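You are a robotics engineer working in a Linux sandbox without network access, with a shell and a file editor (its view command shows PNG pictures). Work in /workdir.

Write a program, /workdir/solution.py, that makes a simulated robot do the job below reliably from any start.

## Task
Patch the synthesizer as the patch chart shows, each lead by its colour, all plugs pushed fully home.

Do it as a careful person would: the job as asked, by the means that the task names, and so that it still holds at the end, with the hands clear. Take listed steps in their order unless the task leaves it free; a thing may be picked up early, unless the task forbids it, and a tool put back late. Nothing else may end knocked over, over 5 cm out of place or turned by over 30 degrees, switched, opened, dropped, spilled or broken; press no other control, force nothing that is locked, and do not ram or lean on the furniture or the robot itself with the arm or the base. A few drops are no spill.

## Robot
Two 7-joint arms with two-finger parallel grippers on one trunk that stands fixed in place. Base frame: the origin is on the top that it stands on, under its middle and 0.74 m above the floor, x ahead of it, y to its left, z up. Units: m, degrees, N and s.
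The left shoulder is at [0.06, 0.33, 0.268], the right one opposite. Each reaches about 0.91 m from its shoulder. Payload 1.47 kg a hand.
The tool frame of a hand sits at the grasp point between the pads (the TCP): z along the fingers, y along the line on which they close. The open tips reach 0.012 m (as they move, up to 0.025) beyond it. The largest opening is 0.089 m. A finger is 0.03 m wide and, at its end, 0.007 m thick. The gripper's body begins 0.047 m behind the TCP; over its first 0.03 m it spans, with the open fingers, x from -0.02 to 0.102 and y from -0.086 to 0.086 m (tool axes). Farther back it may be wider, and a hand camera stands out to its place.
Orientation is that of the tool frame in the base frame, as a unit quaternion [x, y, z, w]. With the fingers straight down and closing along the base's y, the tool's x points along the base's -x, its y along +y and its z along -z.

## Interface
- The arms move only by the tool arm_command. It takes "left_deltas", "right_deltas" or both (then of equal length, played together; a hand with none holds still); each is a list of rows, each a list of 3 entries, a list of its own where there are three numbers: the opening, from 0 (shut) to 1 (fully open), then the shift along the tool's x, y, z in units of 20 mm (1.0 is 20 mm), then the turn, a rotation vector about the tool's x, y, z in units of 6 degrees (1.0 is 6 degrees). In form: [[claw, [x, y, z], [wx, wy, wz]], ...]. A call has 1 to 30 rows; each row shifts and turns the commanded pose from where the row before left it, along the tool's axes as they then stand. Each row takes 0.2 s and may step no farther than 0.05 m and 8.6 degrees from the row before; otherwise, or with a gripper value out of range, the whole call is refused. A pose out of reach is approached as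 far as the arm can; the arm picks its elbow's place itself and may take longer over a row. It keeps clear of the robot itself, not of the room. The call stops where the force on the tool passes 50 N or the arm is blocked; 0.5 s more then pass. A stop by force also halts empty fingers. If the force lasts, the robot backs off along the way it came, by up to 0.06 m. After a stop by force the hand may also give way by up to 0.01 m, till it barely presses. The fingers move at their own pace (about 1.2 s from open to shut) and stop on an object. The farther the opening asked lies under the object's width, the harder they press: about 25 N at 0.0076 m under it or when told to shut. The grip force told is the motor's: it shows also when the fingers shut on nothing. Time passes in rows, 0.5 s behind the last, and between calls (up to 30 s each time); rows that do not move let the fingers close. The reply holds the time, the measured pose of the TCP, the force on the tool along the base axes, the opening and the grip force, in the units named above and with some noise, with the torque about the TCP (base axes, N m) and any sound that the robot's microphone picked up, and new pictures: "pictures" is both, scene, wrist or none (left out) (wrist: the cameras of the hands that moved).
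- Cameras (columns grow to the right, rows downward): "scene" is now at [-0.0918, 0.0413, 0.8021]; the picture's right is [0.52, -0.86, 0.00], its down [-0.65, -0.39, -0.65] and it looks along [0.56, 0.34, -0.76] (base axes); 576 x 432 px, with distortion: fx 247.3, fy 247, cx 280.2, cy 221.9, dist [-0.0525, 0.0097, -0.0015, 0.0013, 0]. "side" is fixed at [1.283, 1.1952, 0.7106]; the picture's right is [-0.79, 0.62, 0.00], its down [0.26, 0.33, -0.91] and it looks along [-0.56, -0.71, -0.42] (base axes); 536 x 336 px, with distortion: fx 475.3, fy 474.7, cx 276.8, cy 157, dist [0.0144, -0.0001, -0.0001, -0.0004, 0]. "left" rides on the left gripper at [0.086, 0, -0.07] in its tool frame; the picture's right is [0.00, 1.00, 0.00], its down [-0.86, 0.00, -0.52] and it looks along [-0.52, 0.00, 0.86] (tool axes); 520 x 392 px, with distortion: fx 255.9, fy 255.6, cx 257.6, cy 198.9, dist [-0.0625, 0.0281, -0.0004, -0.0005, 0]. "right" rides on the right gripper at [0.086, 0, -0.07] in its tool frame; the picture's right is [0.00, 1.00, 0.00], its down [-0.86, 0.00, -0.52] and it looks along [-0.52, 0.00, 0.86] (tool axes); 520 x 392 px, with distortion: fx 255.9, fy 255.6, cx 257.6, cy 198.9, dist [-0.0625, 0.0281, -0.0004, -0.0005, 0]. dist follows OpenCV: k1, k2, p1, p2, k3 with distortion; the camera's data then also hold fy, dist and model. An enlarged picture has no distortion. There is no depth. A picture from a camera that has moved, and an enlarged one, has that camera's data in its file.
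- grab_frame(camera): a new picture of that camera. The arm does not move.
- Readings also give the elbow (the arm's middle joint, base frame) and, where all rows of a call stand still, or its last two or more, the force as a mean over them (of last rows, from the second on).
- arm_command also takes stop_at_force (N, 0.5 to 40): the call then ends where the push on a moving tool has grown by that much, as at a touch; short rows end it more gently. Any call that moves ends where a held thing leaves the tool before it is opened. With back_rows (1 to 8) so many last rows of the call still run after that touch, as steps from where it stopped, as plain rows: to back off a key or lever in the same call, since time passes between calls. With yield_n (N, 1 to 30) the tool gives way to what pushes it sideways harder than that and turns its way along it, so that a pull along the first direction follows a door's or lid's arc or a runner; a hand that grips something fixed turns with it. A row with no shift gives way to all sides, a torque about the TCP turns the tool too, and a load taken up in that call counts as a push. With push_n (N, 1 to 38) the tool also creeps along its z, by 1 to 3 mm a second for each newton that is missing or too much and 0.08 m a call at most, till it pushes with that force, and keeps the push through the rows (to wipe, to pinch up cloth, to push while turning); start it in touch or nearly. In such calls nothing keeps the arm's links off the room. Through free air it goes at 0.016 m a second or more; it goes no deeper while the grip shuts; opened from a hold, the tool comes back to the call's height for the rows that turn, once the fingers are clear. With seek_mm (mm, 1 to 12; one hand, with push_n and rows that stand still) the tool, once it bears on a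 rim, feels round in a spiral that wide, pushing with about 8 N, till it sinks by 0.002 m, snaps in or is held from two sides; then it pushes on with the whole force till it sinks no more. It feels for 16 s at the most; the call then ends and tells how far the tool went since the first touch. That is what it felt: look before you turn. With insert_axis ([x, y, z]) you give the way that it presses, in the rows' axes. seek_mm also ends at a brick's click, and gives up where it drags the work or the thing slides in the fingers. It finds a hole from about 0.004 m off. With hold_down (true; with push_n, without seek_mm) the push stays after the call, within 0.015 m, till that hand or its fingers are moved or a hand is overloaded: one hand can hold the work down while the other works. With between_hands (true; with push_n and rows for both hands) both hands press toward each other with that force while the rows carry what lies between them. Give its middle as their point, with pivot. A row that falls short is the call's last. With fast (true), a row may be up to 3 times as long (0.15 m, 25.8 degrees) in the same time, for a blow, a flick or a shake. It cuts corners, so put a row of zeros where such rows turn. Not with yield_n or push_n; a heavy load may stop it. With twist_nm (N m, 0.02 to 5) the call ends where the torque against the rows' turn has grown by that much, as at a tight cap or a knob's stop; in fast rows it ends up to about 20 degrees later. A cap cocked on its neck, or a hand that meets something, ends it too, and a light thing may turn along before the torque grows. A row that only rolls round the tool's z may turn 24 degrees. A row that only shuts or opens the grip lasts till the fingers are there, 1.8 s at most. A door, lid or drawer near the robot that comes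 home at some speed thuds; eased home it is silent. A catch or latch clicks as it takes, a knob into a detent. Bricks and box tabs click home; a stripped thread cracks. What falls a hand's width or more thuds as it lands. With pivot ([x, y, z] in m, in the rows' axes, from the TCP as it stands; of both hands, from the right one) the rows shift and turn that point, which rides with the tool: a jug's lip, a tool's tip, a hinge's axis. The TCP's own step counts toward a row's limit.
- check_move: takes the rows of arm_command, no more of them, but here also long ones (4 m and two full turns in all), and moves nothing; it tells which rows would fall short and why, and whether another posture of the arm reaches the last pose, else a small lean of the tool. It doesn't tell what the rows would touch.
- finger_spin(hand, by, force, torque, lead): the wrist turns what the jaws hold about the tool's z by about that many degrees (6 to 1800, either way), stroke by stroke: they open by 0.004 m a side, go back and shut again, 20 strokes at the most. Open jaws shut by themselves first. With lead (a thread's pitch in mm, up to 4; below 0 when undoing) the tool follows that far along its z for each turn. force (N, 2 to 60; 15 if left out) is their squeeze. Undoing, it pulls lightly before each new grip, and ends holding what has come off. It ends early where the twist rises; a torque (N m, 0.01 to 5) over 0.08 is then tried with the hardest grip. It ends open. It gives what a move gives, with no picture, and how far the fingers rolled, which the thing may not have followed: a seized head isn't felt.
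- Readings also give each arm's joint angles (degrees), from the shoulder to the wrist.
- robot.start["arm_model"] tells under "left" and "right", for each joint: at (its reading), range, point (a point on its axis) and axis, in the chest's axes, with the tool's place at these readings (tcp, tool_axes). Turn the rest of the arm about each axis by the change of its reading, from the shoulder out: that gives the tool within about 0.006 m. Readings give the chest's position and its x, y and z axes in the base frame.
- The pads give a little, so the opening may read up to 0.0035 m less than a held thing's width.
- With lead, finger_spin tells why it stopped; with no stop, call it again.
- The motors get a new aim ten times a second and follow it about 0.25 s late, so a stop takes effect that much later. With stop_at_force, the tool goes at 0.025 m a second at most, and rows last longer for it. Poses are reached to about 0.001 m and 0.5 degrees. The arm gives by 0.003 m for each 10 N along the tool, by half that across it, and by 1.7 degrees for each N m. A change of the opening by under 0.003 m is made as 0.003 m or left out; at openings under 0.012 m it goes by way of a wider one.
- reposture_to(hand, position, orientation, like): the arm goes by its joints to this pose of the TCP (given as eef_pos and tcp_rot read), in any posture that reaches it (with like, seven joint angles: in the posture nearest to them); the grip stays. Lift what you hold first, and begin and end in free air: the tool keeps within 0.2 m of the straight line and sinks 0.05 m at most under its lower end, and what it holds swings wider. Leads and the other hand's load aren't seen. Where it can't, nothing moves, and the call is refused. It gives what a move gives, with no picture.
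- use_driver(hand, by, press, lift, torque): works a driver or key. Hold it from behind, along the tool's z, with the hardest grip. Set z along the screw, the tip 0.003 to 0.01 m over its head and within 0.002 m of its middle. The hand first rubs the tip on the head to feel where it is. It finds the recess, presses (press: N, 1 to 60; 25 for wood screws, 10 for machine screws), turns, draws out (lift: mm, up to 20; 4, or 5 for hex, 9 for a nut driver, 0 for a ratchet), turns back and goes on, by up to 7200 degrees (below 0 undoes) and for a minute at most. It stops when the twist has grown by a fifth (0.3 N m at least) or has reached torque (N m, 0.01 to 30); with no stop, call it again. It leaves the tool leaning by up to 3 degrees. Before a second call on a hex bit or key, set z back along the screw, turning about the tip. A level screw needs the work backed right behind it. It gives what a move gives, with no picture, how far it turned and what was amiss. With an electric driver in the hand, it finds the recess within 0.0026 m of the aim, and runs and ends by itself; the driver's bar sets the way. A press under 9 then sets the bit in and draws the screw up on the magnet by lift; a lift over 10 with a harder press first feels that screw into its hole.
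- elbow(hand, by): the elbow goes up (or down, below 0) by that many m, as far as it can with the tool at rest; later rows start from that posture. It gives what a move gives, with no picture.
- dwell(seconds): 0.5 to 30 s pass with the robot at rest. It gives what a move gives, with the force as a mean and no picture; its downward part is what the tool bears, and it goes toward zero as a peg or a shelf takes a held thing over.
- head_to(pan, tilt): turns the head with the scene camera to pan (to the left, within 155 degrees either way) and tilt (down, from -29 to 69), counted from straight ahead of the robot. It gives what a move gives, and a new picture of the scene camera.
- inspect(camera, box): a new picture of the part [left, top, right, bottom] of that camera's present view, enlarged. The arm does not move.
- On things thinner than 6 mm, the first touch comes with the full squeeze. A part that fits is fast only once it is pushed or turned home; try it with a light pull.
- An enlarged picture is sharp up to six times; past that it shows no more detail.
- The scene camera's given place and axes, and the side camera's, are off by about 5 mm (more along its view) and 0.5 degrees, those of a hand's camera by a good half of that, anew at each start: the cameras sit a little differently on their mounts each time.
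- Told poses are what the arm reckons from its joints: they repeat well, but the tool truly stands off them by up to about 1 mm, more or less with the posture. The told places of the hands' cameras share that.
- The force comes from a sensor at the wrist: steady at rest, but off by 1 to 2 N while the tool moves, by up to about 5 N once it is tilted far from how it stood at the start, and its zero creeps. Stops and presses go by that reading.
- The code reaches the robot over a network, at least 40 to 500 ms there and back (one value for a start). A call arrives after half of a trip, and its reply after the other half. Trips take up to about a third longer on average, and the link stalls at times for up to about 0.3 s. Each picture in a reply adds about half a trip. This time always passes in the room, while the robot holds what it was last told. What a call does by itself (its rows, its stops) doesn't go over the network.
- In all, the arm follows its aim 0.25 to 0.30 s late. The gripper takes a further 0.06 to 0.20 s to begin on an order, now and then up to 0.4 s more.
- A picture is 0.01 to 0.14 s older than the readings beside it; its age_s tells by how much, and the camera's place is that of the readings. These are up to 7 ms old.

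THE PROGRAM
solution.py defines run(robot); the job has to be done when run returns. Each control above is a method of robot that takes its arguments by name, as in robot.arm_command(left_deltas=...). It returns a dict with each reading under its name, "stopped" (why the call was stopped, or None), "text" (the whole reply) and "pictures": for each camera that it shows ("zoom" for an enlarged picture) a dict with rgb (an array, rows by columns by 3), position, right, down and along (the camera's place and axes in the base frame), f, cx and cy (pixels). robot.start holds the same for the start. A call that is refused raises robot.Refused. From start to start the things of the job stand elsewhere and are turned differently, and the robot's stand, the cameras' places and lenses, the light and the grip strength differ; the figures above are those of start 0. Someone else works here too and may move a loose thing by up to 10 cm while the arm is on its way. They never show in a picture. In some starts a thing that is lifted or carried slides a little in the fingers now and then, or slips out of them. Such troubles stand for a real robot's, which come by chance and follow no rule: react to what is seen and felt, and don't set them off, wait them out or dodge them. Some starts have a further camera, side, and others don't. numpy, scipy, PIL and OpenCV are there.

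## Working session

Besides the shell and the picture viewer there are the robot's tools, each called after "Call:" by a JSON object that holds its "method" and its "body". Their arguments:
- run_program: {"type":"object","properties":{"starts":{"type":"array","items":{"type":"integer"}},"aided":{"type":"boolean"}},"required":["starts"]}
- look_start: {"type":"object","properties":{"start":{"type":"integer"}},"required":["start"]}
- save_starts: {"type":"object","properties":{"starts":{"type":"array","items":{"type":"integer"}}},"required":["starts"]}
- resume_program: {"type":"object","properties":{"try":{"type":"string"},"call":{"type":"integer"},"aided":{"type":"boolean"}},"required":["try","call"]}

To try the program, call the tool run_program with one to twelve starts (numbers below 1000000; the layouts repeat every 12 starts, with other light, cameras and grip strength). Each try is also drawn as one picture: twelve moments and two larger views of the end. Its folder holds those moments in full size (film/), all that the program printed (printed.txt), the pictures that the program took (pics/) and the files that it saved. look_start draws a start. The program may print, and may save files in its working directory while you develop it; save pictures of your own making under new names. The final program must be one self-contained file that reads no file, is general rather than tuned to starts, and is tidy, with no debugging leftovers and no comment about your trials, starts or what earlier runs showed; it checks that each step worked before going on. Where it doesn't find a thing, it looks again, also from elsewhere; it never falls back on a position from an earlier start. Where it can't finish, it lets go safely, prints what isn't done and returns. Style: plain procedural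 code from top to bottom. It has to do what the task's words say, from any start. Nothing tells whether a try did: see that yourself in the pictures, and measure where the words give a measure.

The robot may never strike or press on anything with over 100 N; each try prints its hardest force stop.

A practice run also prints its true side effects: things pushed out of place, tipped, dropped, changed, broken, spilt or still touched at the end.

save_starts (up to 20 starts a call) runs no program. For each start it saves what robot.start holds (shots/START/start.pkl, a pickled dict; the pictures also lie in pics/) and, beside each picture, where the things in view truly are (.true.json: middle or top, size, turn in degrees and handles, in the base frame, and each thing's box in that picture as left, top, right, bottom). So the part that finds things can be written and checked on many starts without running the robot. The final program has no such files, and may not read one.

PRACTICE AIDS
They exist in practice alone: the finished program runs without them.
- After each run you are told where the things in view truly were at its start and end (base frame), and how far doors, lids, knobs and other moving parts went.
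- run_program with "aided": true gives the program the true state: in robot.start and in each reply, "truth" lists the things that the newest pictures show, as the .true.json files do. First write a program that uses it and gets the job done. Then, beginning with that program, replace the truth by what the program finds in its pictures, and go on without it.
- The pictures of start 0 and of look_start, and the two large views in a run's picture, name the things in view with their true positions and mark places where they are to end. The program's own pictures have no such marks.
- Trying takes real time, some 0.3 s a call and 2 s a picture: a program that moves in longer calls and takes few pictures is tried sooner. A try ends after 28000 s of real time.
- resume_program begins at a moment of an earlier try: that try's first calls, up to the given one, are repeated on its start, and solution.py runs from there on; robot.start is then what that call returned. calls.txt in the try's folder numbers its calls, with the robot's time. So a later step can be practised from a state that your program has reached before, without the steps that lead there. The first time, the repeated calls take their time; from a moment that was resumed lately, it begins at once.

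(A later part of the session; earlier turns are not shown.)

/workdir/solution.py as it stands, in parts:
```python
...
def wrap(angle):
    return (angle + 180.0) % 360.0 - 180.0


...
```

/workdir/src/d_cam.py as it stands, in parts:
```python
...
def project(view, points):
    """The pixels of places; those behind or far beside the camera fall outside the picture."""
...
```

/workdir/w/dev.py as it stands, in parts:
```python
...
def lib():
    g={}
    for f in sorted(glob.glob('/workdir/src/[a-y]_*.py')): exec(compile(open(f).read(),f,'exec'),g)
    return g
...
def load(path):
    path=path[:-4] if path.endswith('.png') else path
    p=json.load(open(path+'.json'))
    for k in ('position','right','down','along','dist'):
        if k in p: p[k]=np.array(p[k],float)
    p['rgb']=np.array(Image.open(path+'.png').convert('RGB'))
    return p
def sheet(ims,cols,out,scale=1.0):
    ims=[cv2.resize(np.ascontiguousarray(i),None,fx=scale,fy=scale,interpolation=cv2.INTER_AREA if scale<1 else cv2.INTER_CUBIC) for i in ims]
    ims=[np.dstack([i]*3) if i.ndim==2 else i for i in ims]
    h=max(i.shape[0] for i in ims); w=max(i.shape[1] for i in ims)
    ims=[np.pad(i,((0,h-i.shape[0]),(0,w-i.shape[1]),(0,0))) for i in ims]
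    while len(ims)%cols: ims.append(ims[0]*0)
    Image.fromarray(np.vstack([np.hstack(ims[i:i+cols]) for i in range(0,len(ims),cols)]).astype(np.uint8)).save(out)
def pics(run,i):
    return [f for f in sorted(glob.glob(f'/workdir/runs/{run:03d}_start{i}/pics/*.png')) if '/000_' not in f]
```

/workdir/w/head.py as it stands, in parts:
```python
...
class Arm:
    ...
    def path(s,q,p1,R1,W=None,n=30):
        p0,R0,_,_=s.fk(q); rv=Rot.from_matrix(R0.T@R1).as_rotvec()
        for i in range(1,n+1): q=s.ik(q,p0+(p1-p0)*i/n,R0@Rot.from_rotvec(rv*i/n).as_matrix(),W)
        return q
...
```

View /workdir/start0/pics/000_scene.png

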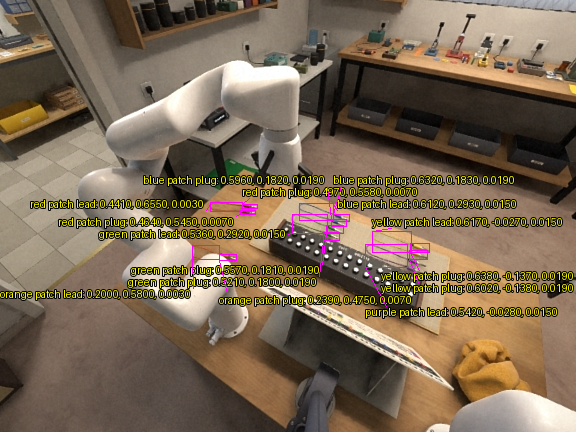

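```bash
cd /workdir; cat w/t11.py; cat > w/s1.py <<'E'
import sys; sys.path.insert(0,'w')
from dev import *
run=int(sys.argv[1]); idx=[int(v) for v in sys.argv[2].split(',')]; starts=[int(v) for v in sys.argv[3].split(',')]
sheet([load(pics(run,s)[i])['rgb'] for s in starts for i in idx],int(sys.argv[4]),'w/a.png',float(sys.argv[5]))
E
python3 w/s1.py 9 2 0,1,2,3,4,5,6,7,8,9,10,11 3 1.0 && echo ok
```

```text
from dev import *
g=lib(); globals().update(g)
def strip_corners(view,tall):
    image=grey(view); white=np.percentile(image,97)
    closed=morph(image,cv2.MORPH_CLOSE,1,tall)
    mask=((image<0.5*closed)&(closed>0.6*white)).astype(np.uint8)
    mask=morph(mask,cv2.MORPH_OPEN,max(3,tall//6),2)
    best=None
    for o in outlines(mask)[:3]:
        m=np.zeros_like(mask); cv2.drawContours(m,[o],-1,1,-1)
        m=morph(morph(m,cv2.MORPH_CLOSE,tall//3,1),cv2.MORPH_OPEN,tall//2,tall//4)
        for o2 in outlines(m)[:1]:
            _,size,_=cv2.minAreaRect(o2)
            if 4<max(size)/min(size)<10:
                pts=o2[:,0].astype(float); way=np.linalg.svd(pts-pts.mean(0),full_matrices=False)[2][0]; way*=np.sign(way[0]); nrm=np.array([-way[1],way[0]])
                return np.array([pts[np.argmax(pts@(a*way+b*nrm))] for a,b in((1,1),(-1,1),(-1,-1),(1,-1))]),m
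    return None,mask
ims=[]
for i in range(12):
    v=load(pics(9,i)[2]); c,m=strip_corners(v,55); im=v['rgb'].copy()
    print(i,None if c is None else c.tolist())
    if c is not None:
        H=cv2.getPerspectiveTransform(c.astype(np.float32),np.float32([[0,0],[560,0],[560,90],[0,90]]))
        ims.append(cv2.warpPerspective(im,np.array([[1,0,20],[0,1,20],[0,0,1.]])@H,(600,130)))
        P=at_height(v,c[:2],0.222); print('   ',P,np.linalg.norm(P[0]-P[1]))
sheet(ims,2,'a.png')
ok
```

View /workdir/w/a.png

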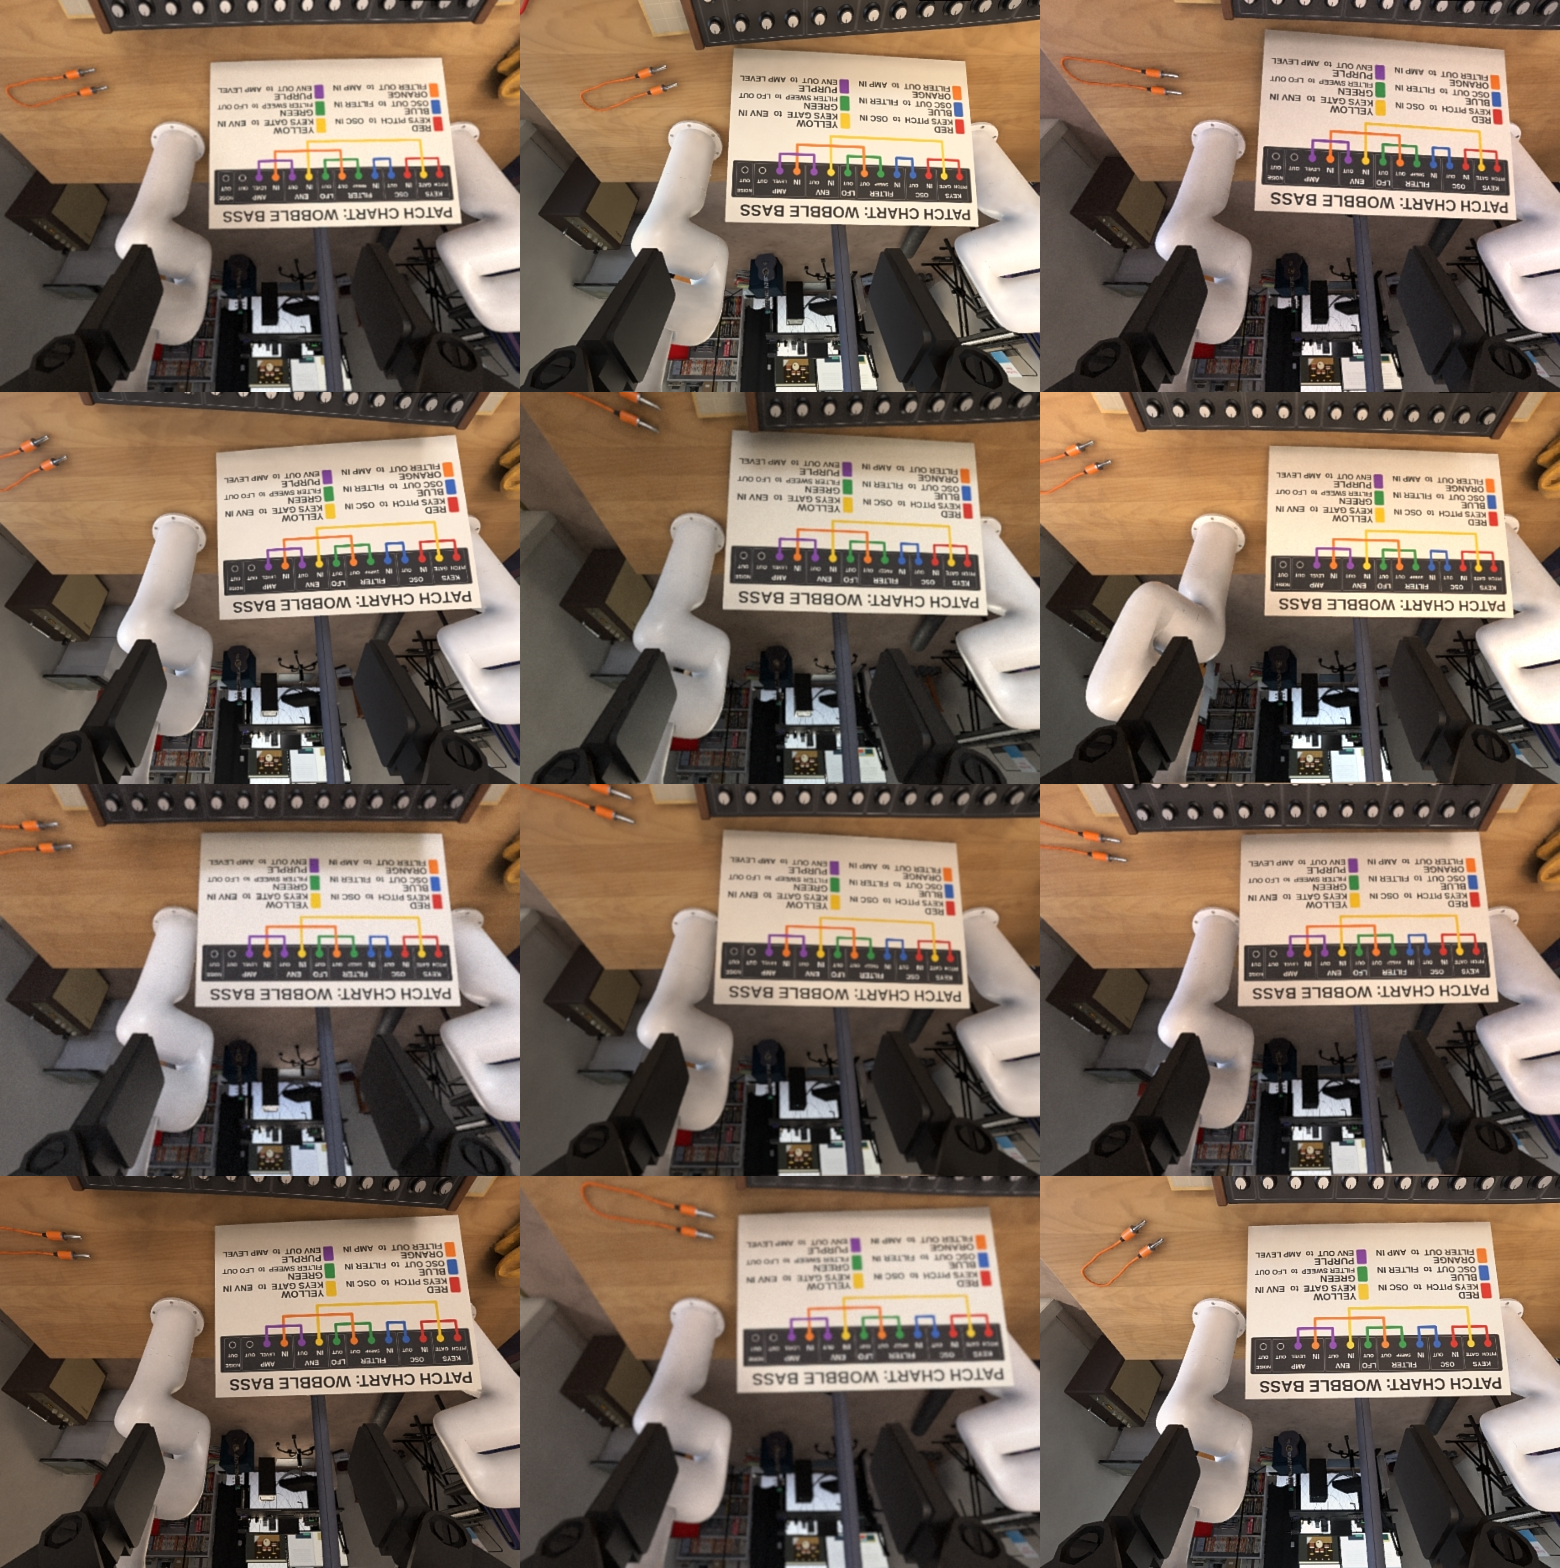

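```bash
cd /workdir; python3 w/s1.py 9 0,1,3,4,5,6,7,8,9,10,29,30,31,26,28 0 3 1.0 && echo ok
```

```text
ok
```

View /workdir/w/a.png

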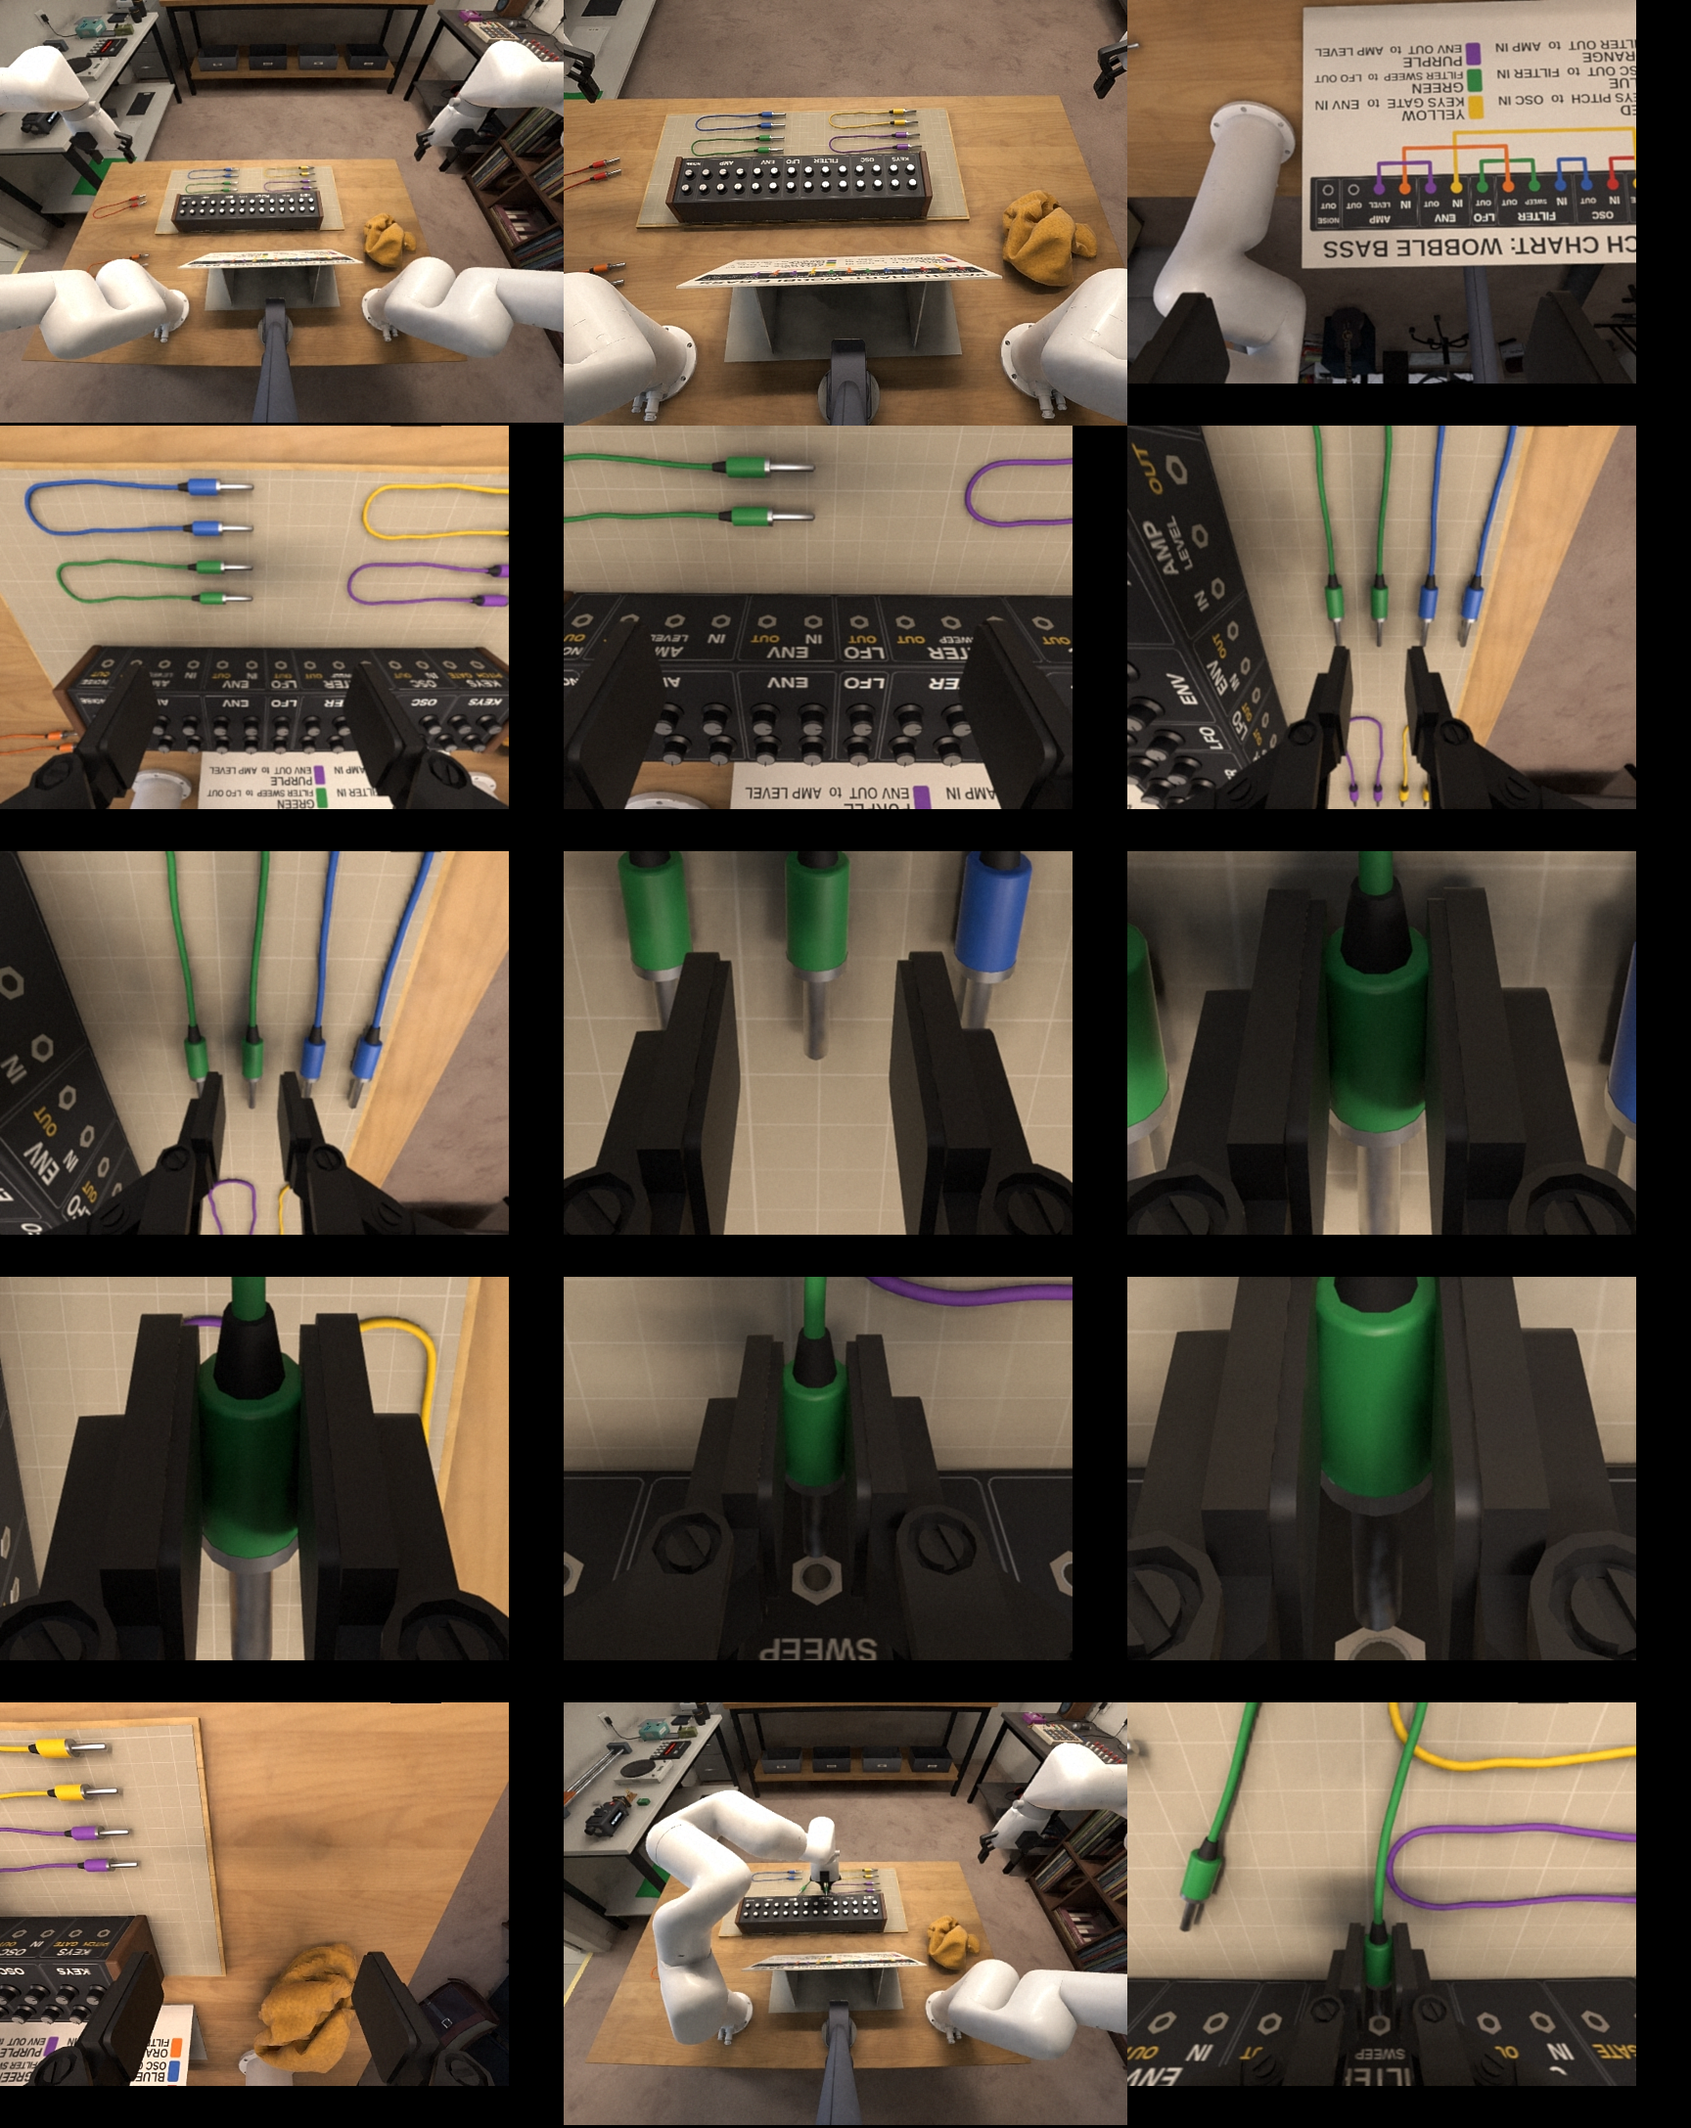

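```bash
cd /workdir; cat > w/t12.py <<'E'
import sys; sys.path.insert(0,'w')
from dev import *
ims=[]
for s in range(12):
    P=pics(9,s)
    for i in (9,10):
        ims.append(load(P[i])['rgb'][:,170:340])
    v=load(P[29]); z=load(P[9]); k=z['f']/v['f']
    g=lib(); a=g['rays'](v,[[260,196]]); 
    # warp 29 into 9's tool-fixed frame
    M=np.array([[k,0,z['cx']-k*v['cx']],[0,k,z['cy']-k*v['cy']]])
    ims.append(cv2.warpAffine(v['rgb'],M,(520,392))[:,170:340])
sheet(ims,9,'w/a.png',1.0)
print({k:v for k,v in z.items() if k!='rgb'}); print({k:x for k,x in v.items() if k!='rgb'})
E
python3 w/t12.py && echo ok; grep -h "stop\|heard\|slip\|left the" runs/009_start*/printed.txt | head -20
```

```text
{'position': array([0.5549, 0.1751, 0.1086]), 'right': array([ 1.    , -0.0006, -0.0005]), 'down': array([-0.0002, -0.8552,  0.5184]), 'along': array([-0.0007, -0.5184, -0.8552]), 'f': 962.3, 'cx': 258.1, 'cy': -60.8, 'age_s': 0.03}
{'position': array([ 0.5929, -0.0601,  0.1375]), 'right': array([ 0.0028, -1.    ,  0.0024]), 'down': array([-0.8566, -0.0011,  0.5161]), 'along': array([-0.516 , -0.0035, -0.8566]), 'f': 598.4, 'cx': 258.6, 'cy': -2.3, 'age_s': 0.048}
ok
```

View /workdir/w/a.png

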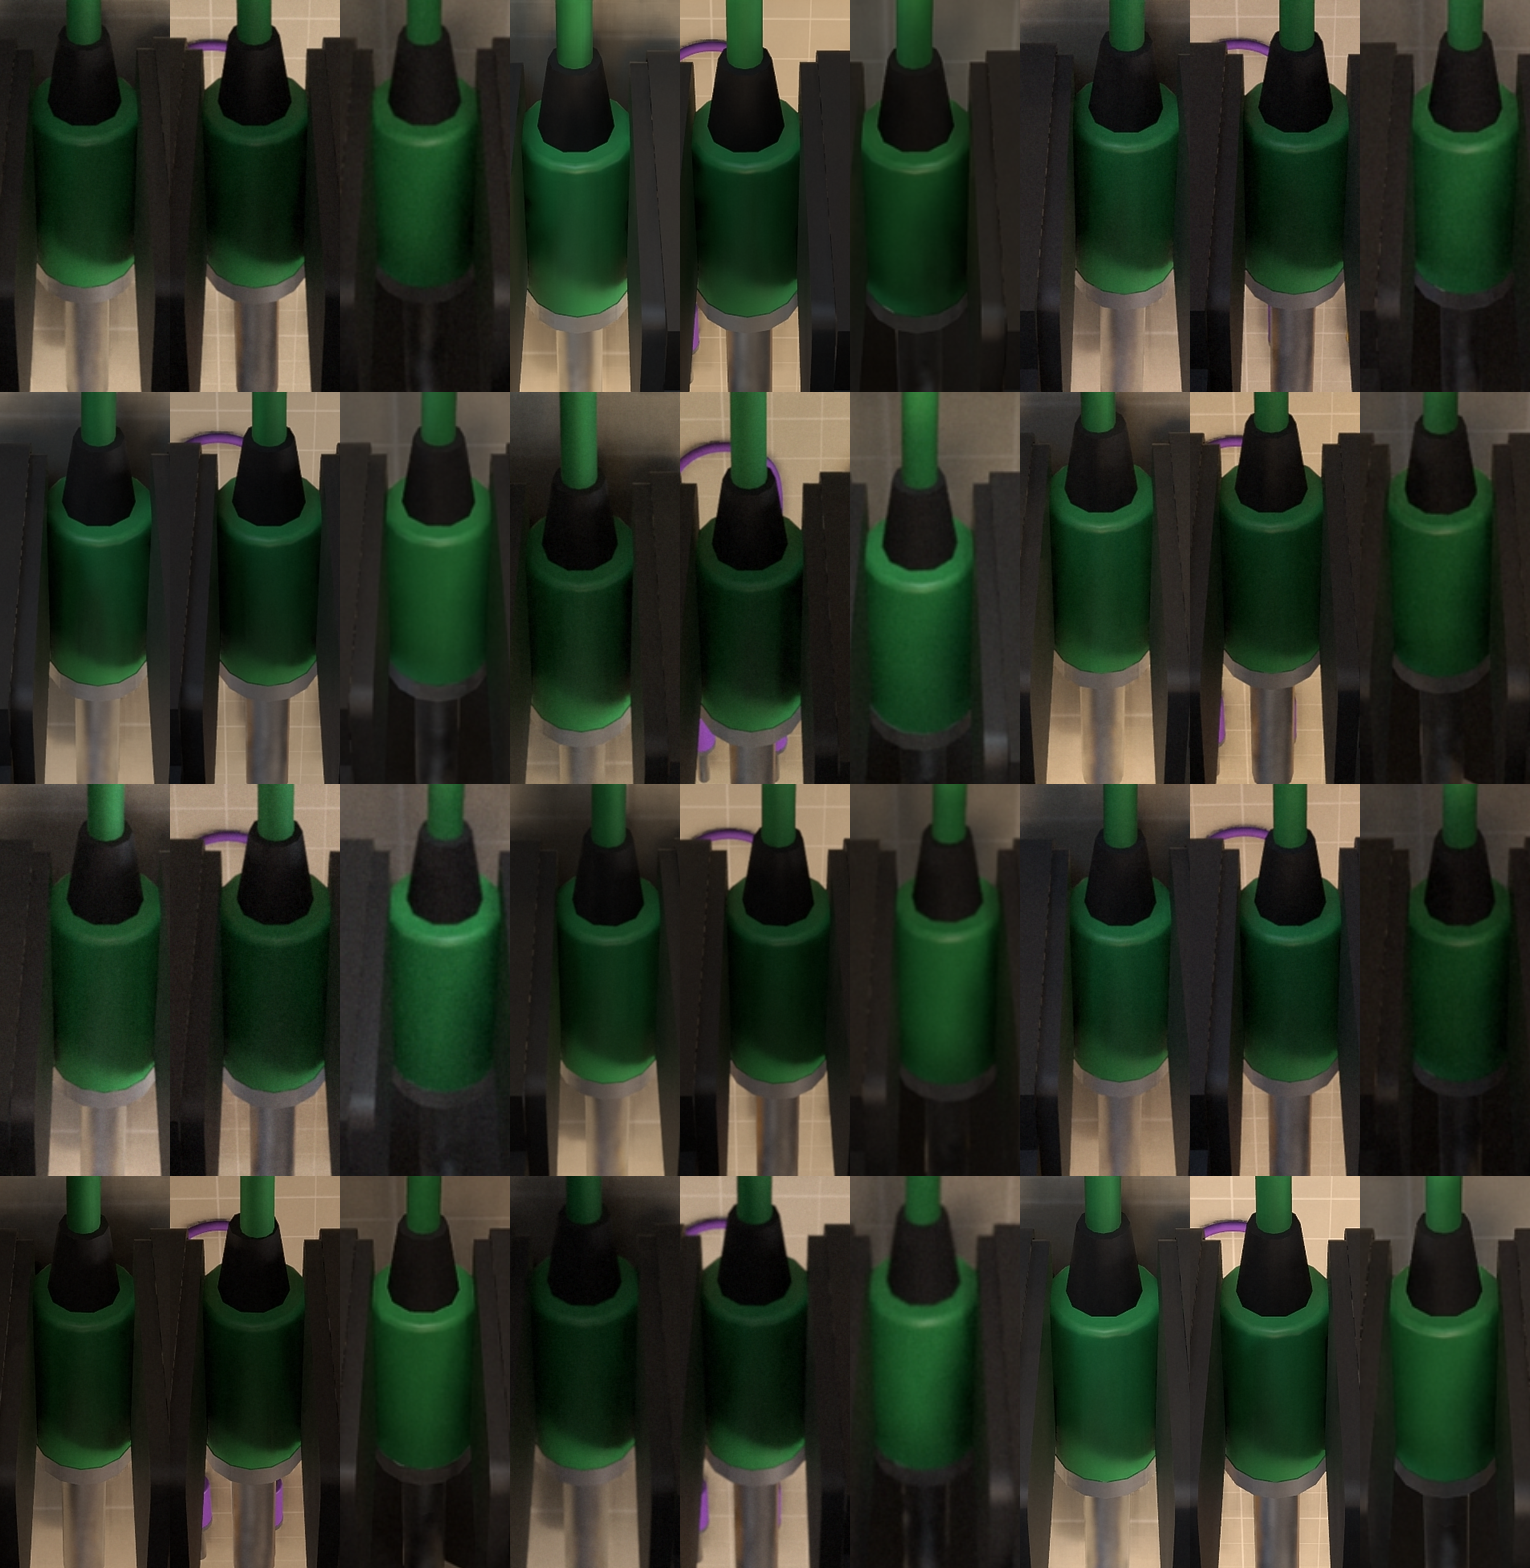

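```bash
cd /workdir; ls shots/0 shots/0/pics; python3 - <<'E'
import json
d=json.load(open('/workdir/shots/0/pics/000_scene.true.json'))
for t in (d if isinstance(d,list) else d.get('things',d)): print(t)
E
tail -30 runs/009_start0/printed.txt | cut -c1-250
```

```text
shots/0:
pics
start.pkl

shots/0/pics:
000_left.json
000_left.png
000_left.true.json
000_right.json
000_right.png
000_right.true.json
000_scene.json
000_scene.png
000_scene.true.json
000_side.json
000_side.png
000_side.true.json
{'name': 'red patch lead', 'centre': [0.441, 0.655, 0.003], 'corners': [[0.403, 0.703, 0.002], [0.452, 0.575, 0.007], [0.486, 0.588, 0.007], [0.433, 0.719, 0.002]], 'top_z': 0.007, 'box': [210, 202, 242, 211]}
{'name': 'red patch plug', 'centre': [0.497, 0.558, 0.007], 'size': [0.014, 0.014, 0.068], 'yaw': -8.0, 'tilt': 90, 'foot_top_z': [0.0, 0.014], 'box': [242, 204, 257, 208]}
{'name': 'red patch plug', 'centre': [0.464, 0.545, 0.007], 'size': [0.014, 0.014, 0.068], 'yaw': -150.0, 'tilt': 90, 'foot_top_z': [0.0, 0.014], 'box': [240, 210, 255, 214]}
{'name': 'yellow patch lead', 'centre': [0.617, -0.027, 0.015], 'corners': [[0.6, 0.035, 0.014], [0.602, -0.106, 0.019], [0.637, -0.105, 0.019], [0.632, 0.035, 0.014]], 'top_z': 0.019, 'box': [372, 231, 411, 252]}
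{'name': 'yellow patch plug', 'centre': [0.638, -0.137, 0.019], 'size': [0.014, 0.014, 0.068], 'yaw': -7.0, 'tilt': 90, 'foot_top_z': [0.012, 0.026], 'box': [410, 243, 429, 252]}
{'name': 'yellow patch plug', 'centre': [0.602, -0.138, 0.019], 'size': [0.014, 0.014, 0.068], 'yaw': -167.0, 'tilt': 90, 'foot_top_z': [0.012, 0.026], 'box': [409, 250, 427, 259]}
{'name': 'blue patch lead', 'centre': [0.612, 0.293, 0.015], 'corners': [[0.591, 0.358, 0.014], [0.595, 0.214, 0.019], [0.631, 0.215, 0.019], [0.624, 0.359, 0.014]], 'top_z': 0.019, 'box': [299, 203, 333, 220]}
{'name': 'blue patch plug', 'centre': [0.632, 0.183, 0.019], 'size': [0.014, 0.014, 0.068], 'yaw': -14.0, 'tilt': 90, 'foot_top_z': [0.012, 0.026], 'box': [333, 214, 349, 221]}
{'name': 'blue patch plug', 'centre': [0.596, 0.182, 0.019], 'size': [0.014, 0.014, 0.068], 'yaw': -145.0, 'tilt': 90, 'foot_top_z': [0.012, 0.026], 'box': [331, 219, 346, 226]}
{'name': 'green patch lead', 'centre': [0.536, 0.292, 0.015], 'corners': [[0.514, 0.351, 0.014], [0.52, 0.212, 0.019], [0.556, 0.213, 0.019], [0.549, 0.358, 0.014]], 'top_z': 0.019, 'box': [292, 214, 327, 233]}
{'name': 'green patch plug', 'centre': [0.557, 0.181, 0.019], 'size': [0.014, 0.014, 0.068], 'yaw': -13.0, 'tilt': 90, 'foot_top_z': [0.012, 0.026], 'box': [326, 225, 343, 233]}
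{'name': 'green patch plug', 'centre': [0.521, 0.18, 0.019], 'size': [0.014, 0.014, 0.068], 'yaw': -160.0, 'tilt': 90, 'foot_top_z': [0.012, 0.026], 'box': [323, 232, 339, 240]}
{'name': 'orange patch lead', 'centre': [0.2, 0.58, 0.003], 'corners': [[0.173, 0.638, 0.002], [0.198, 0.499, 0.007], [0.233, 0.506, 0.007], [0.205, 0.644, 0.002]], 'top_z': 0.007, 'box': [192, 245, 219, 259]}
{'name': 'orange patch plug', 'centre': [0.239, 0.475, 0.007], 'size': [0.014, 0.014, 0.068], 'yaw': 2.0, 'tilt': 90, 'foot_top_z': [0.0, 0.014], 'box': [219, 254, 236, 260]}
{'name': 'orange patch plug', 'centre': [0.204, 0.468, 0.007], 'size': [0.014, 0.014, 0.068], 'yaw': -157.0, 'tilt': 90, 'foot_top_z': [0.0, 0.014]}
{'name': 'purple patch lead', 'centre': [0.542, -0.028, 0.015], 'corners': [[0.525, 0.034, 0.014], [0.527, -0.108, 0.019], [0.562, -0.107, 0.019], [0.557, 0.034, 0.014]], 'top_z': 0.019, 'box': [365, 244, 407, 267]}
  28.8    #25 grab_frame left ['taken']
  31.5    #26 dwell  
  31.5    #27 grab_frame scene ['taken']
  31.5 T [[7.351, 0.074, 0.361], [7.847, 0.15, 0.046]]
  31.5    #28 inspect scene 
  31.5    #29 grab_frame left ['taken']
  34.1    #30 arm L [0.5411, 0.0975, 0.2506] [54, 13, -32, 99, 7, 69, 21] F [0.1, 0.1, -0.1] 0.0141  ["left joints allow a turn about the tool's z of: [200.0, -180.0]"]
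  34.1    #31 grab_frame scene ['taken']
  34.1 T [[7.498, 0.074, 0.23], [8.427, 0.125, 0.022]]
  34.1    #32 inspect scene 
  34.1    #33 grab_frame left ['taken']
  36.4    #34 arm L [0.5409, 0.0979, 0.1504] [52, 19, -29, 108, 11, 55, 19] F [0.2, -0.2, 0.1] 0.0141  ["left joints allow a turn about the tool's z of: [200.0, -180.0]"]
  36.4    #35 grab_frame scene ['taken']
  36.4 T [[7.528, 0.073, 0.13], [8.959, 0.086, 0.019]]
  36.4    #36 inspect scene 
  36.4    #37 grab_frame left ['taken']
  38.4    #38 arm L [0.5125, 0.0456, 0.1194] [58, 22, -29, 110, 13, 51, 24] F [0.0, 0.3, 0.0] 0.0141  ["left joints allow a turn about the tool's z of: [210.0, -180.0]"]
  38.4    #39 grab_frame scene ['taken']
  38.4 T [[5.993, 0.043, 0.099], [9.08, 0.081, 0.019]]
  38.4    #40 inspect scene 
  38.4    #41 grab_frame left ['taken']
  40.5    #42 arm L [0.5124, 0.0456, 0.0675] [56, 27, -26, 112, 16, 44, 21] F [0.0, 0.0, 0.1] 0.0141  ["left joints allow a turn about the tool's z of: [240.0, -180.0]"]
  40.5    #43 grab_frame scene ['taken']
  40.5 T [[5.993, 0.043, 0.047], [8.964, 0.079, 0.019]]
  40.5    #44 inspect scene 
  40.5    #45 grab_frame left ['taken']
  40.5    #46 inspect left 
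  40.5    #47 inspect left 
  43.9    #48 rep R [0.5497, -0.2999, 0.1999] [47, 8, -46, 114, 6, 60, -1] F [0.1, -0.2, -0.2] 0.0888  
  43.9    #49 grab_frame right ['taken']
```

```bash
cd /workdir; cat >> w/dev.py <<'E'
def truth0(i):
    out={}
    for f in glob.glob(f'/workdir/shots/{i%12}/pics/*.true.json'):
        d=json.load(open(f))
        for t in (d if isinstance(d,list) else d.get('things',d)):
            out[(t['name'],tuple(t.get('centre',[0,0,0])))]=t
    return list(out.values())
def plugs0(i):
    return [(t['name'].split()[0],np.array(t['centre'])) for t in truth0(i) if 'plug' in t['name']]
E
cat > w/t13.py <<'E'
import sys; sys.path.insert(0,'w')
from dev import *
g=lib(); globals().update(g)
from collections import defaultdict
D=defaultdict(list)
for s in range(12):
    P=pics(9,s); print(s,len(plugs0(s)),end='; ')
    for i in (1,2,4,6,31):
        v=load(P[i]); hsv=cv2.cvtColor(cv2.GaussianBlur(v['rgb'],(0,0),0.7).astype(np.float32)/255,cv2.COLOR_RGB2HSV)
        for c,p in plugs0(s):
            if i==31 and c=='green': continue
            px=project(v,p); r=0.007*v['f']/((p-v['position'])@v['along'])
            if not(15<px[0]<v['rgb'].shape[1]-15 and 15<px[1]<v['rgb'].shape[0]-15): continue
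            x,y=px.astype(int); k=int(3*r)+2
            pa=hsv[max(0,y-k):y+k,max(0,x-k):x+k].reshape(-1,3)
            H={'red':0,'orange':22,'yellow':46,'green':130,'blue':220,'purple':280}[c]
            sc=pa[:,1]*(abs(wrap(pa[:,0]-H))<25)*(pa[:,2]>0.2); o=np.argsort(-sc)[:int(5*r*r)]
            if sc[o[-1]]<0.3: continue
            q=pa[o]; D[c].append((i,s,np.median(wrap(q[:,0]-H))+H,np.median(q[:,1]),np.median(q[:,2])))
        if i in(1,2):
            for nm,p in(('wood',[0.29,0.05,0] if i==1 else [0.27,0.27,0]),('mat',[0.62,-0.05+plugs0(s)[0][1][1]*0,0.012])):
                if nm=='mat' and i==2: continue
                x,y=project(v,np.array(p,float)).astype(int); q=hsv[y-5:y+5,x-5:x+5].reshape(-1,3); D[nm].append((i,s,*np.median(q,0)))
print()
for c,l in D.items():
    a=np.array(l)
    for i in np.unique(a[:,0]):
        b=a[a[:,0]==i]; print(c,int(i),len(b),'H',np.percentile(b[:,2],[0,50,100]).round(0),'S',np.percentile(b[:,3],[0,50,100]).round(2),'V',np.percentile(b[:,4],[0,50,100]).round(2))
E
python3 w/t13.py; python3 w/s1.py 9 1 0,1,2,3,4,5,6,7,8,9,10,11 3 1.0 && echo ok
```

```text
0 10; 1 10; 2 10; 3 10; 4 10; 5 10; 6 10; 7 10; 8 10; 9 10; 10 10; 11 10; 
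red 1 16 H [ 4.  5. 12.] S [0.66 0.78 0.85] V [0.43 0.52 0.71]
yellow 1 24 H [37. 41. 42.] S [0.71 0.78 0.85] V [0.51 0.59 0.76]
yellow 6 2 H [40. 40. 41.] S [0.76 0.76 0.77] V [0.71 0.73 0.75]
yellow 31 24 H [42. 44. 49.] S [0.69 0.8  0.86] V [0.69 0.89 1.  ]
blue 1 18 H [221. 223. 227.] S [0.49 0.56 0.64] V [0.34 0.43 0.54]
blue 4 24 H [220. 221. 223.] S [0.55 0.59 0.62] V [0.53 0.64 0.71]
blue 6 24 H [220. 222. 224.] S [0.54 0.58 0.64] V [0.38 0.52 0.63]
green 1 14 H [115. 121. 125.] S [0.44 0.49 0.52] V [0.29 0.37 0.54]
green 4 22 H [118. 124. 129.] S [0.48 0.5  0.53] V [0.44 0.48 0.55]
green 6 24 H [119. 124. 129.] S [0.46 0.5  0.54] V [0.32 0.42 0.49]
orange 1 16 H [20. 21. 24.] S [0.68 0.8  0.83] V [0.32 0.66 0.82]
orange 2 22 H [21. 22. 23.] S [0.67 0.78 0.83] V [0.61 0.85 0.95]
orange 4 22 H [20. 21. 24.] S [0.57 0.76 0.87] V [0.56 0.73 0.85]
wood 1 12 H [25. 28. 30.] S [0.16 0.5  0.56] V [0.43 0.58 0.83]
wood 2 12 H [27. 28. 30.] S [0.5  0.53 0.59] V [0.48 0.58 0.66]
mat 1 12 H [28. 32. 36.] S [0.25 0.33 0.46] V [0.61 0.72 0.83]
ok
```

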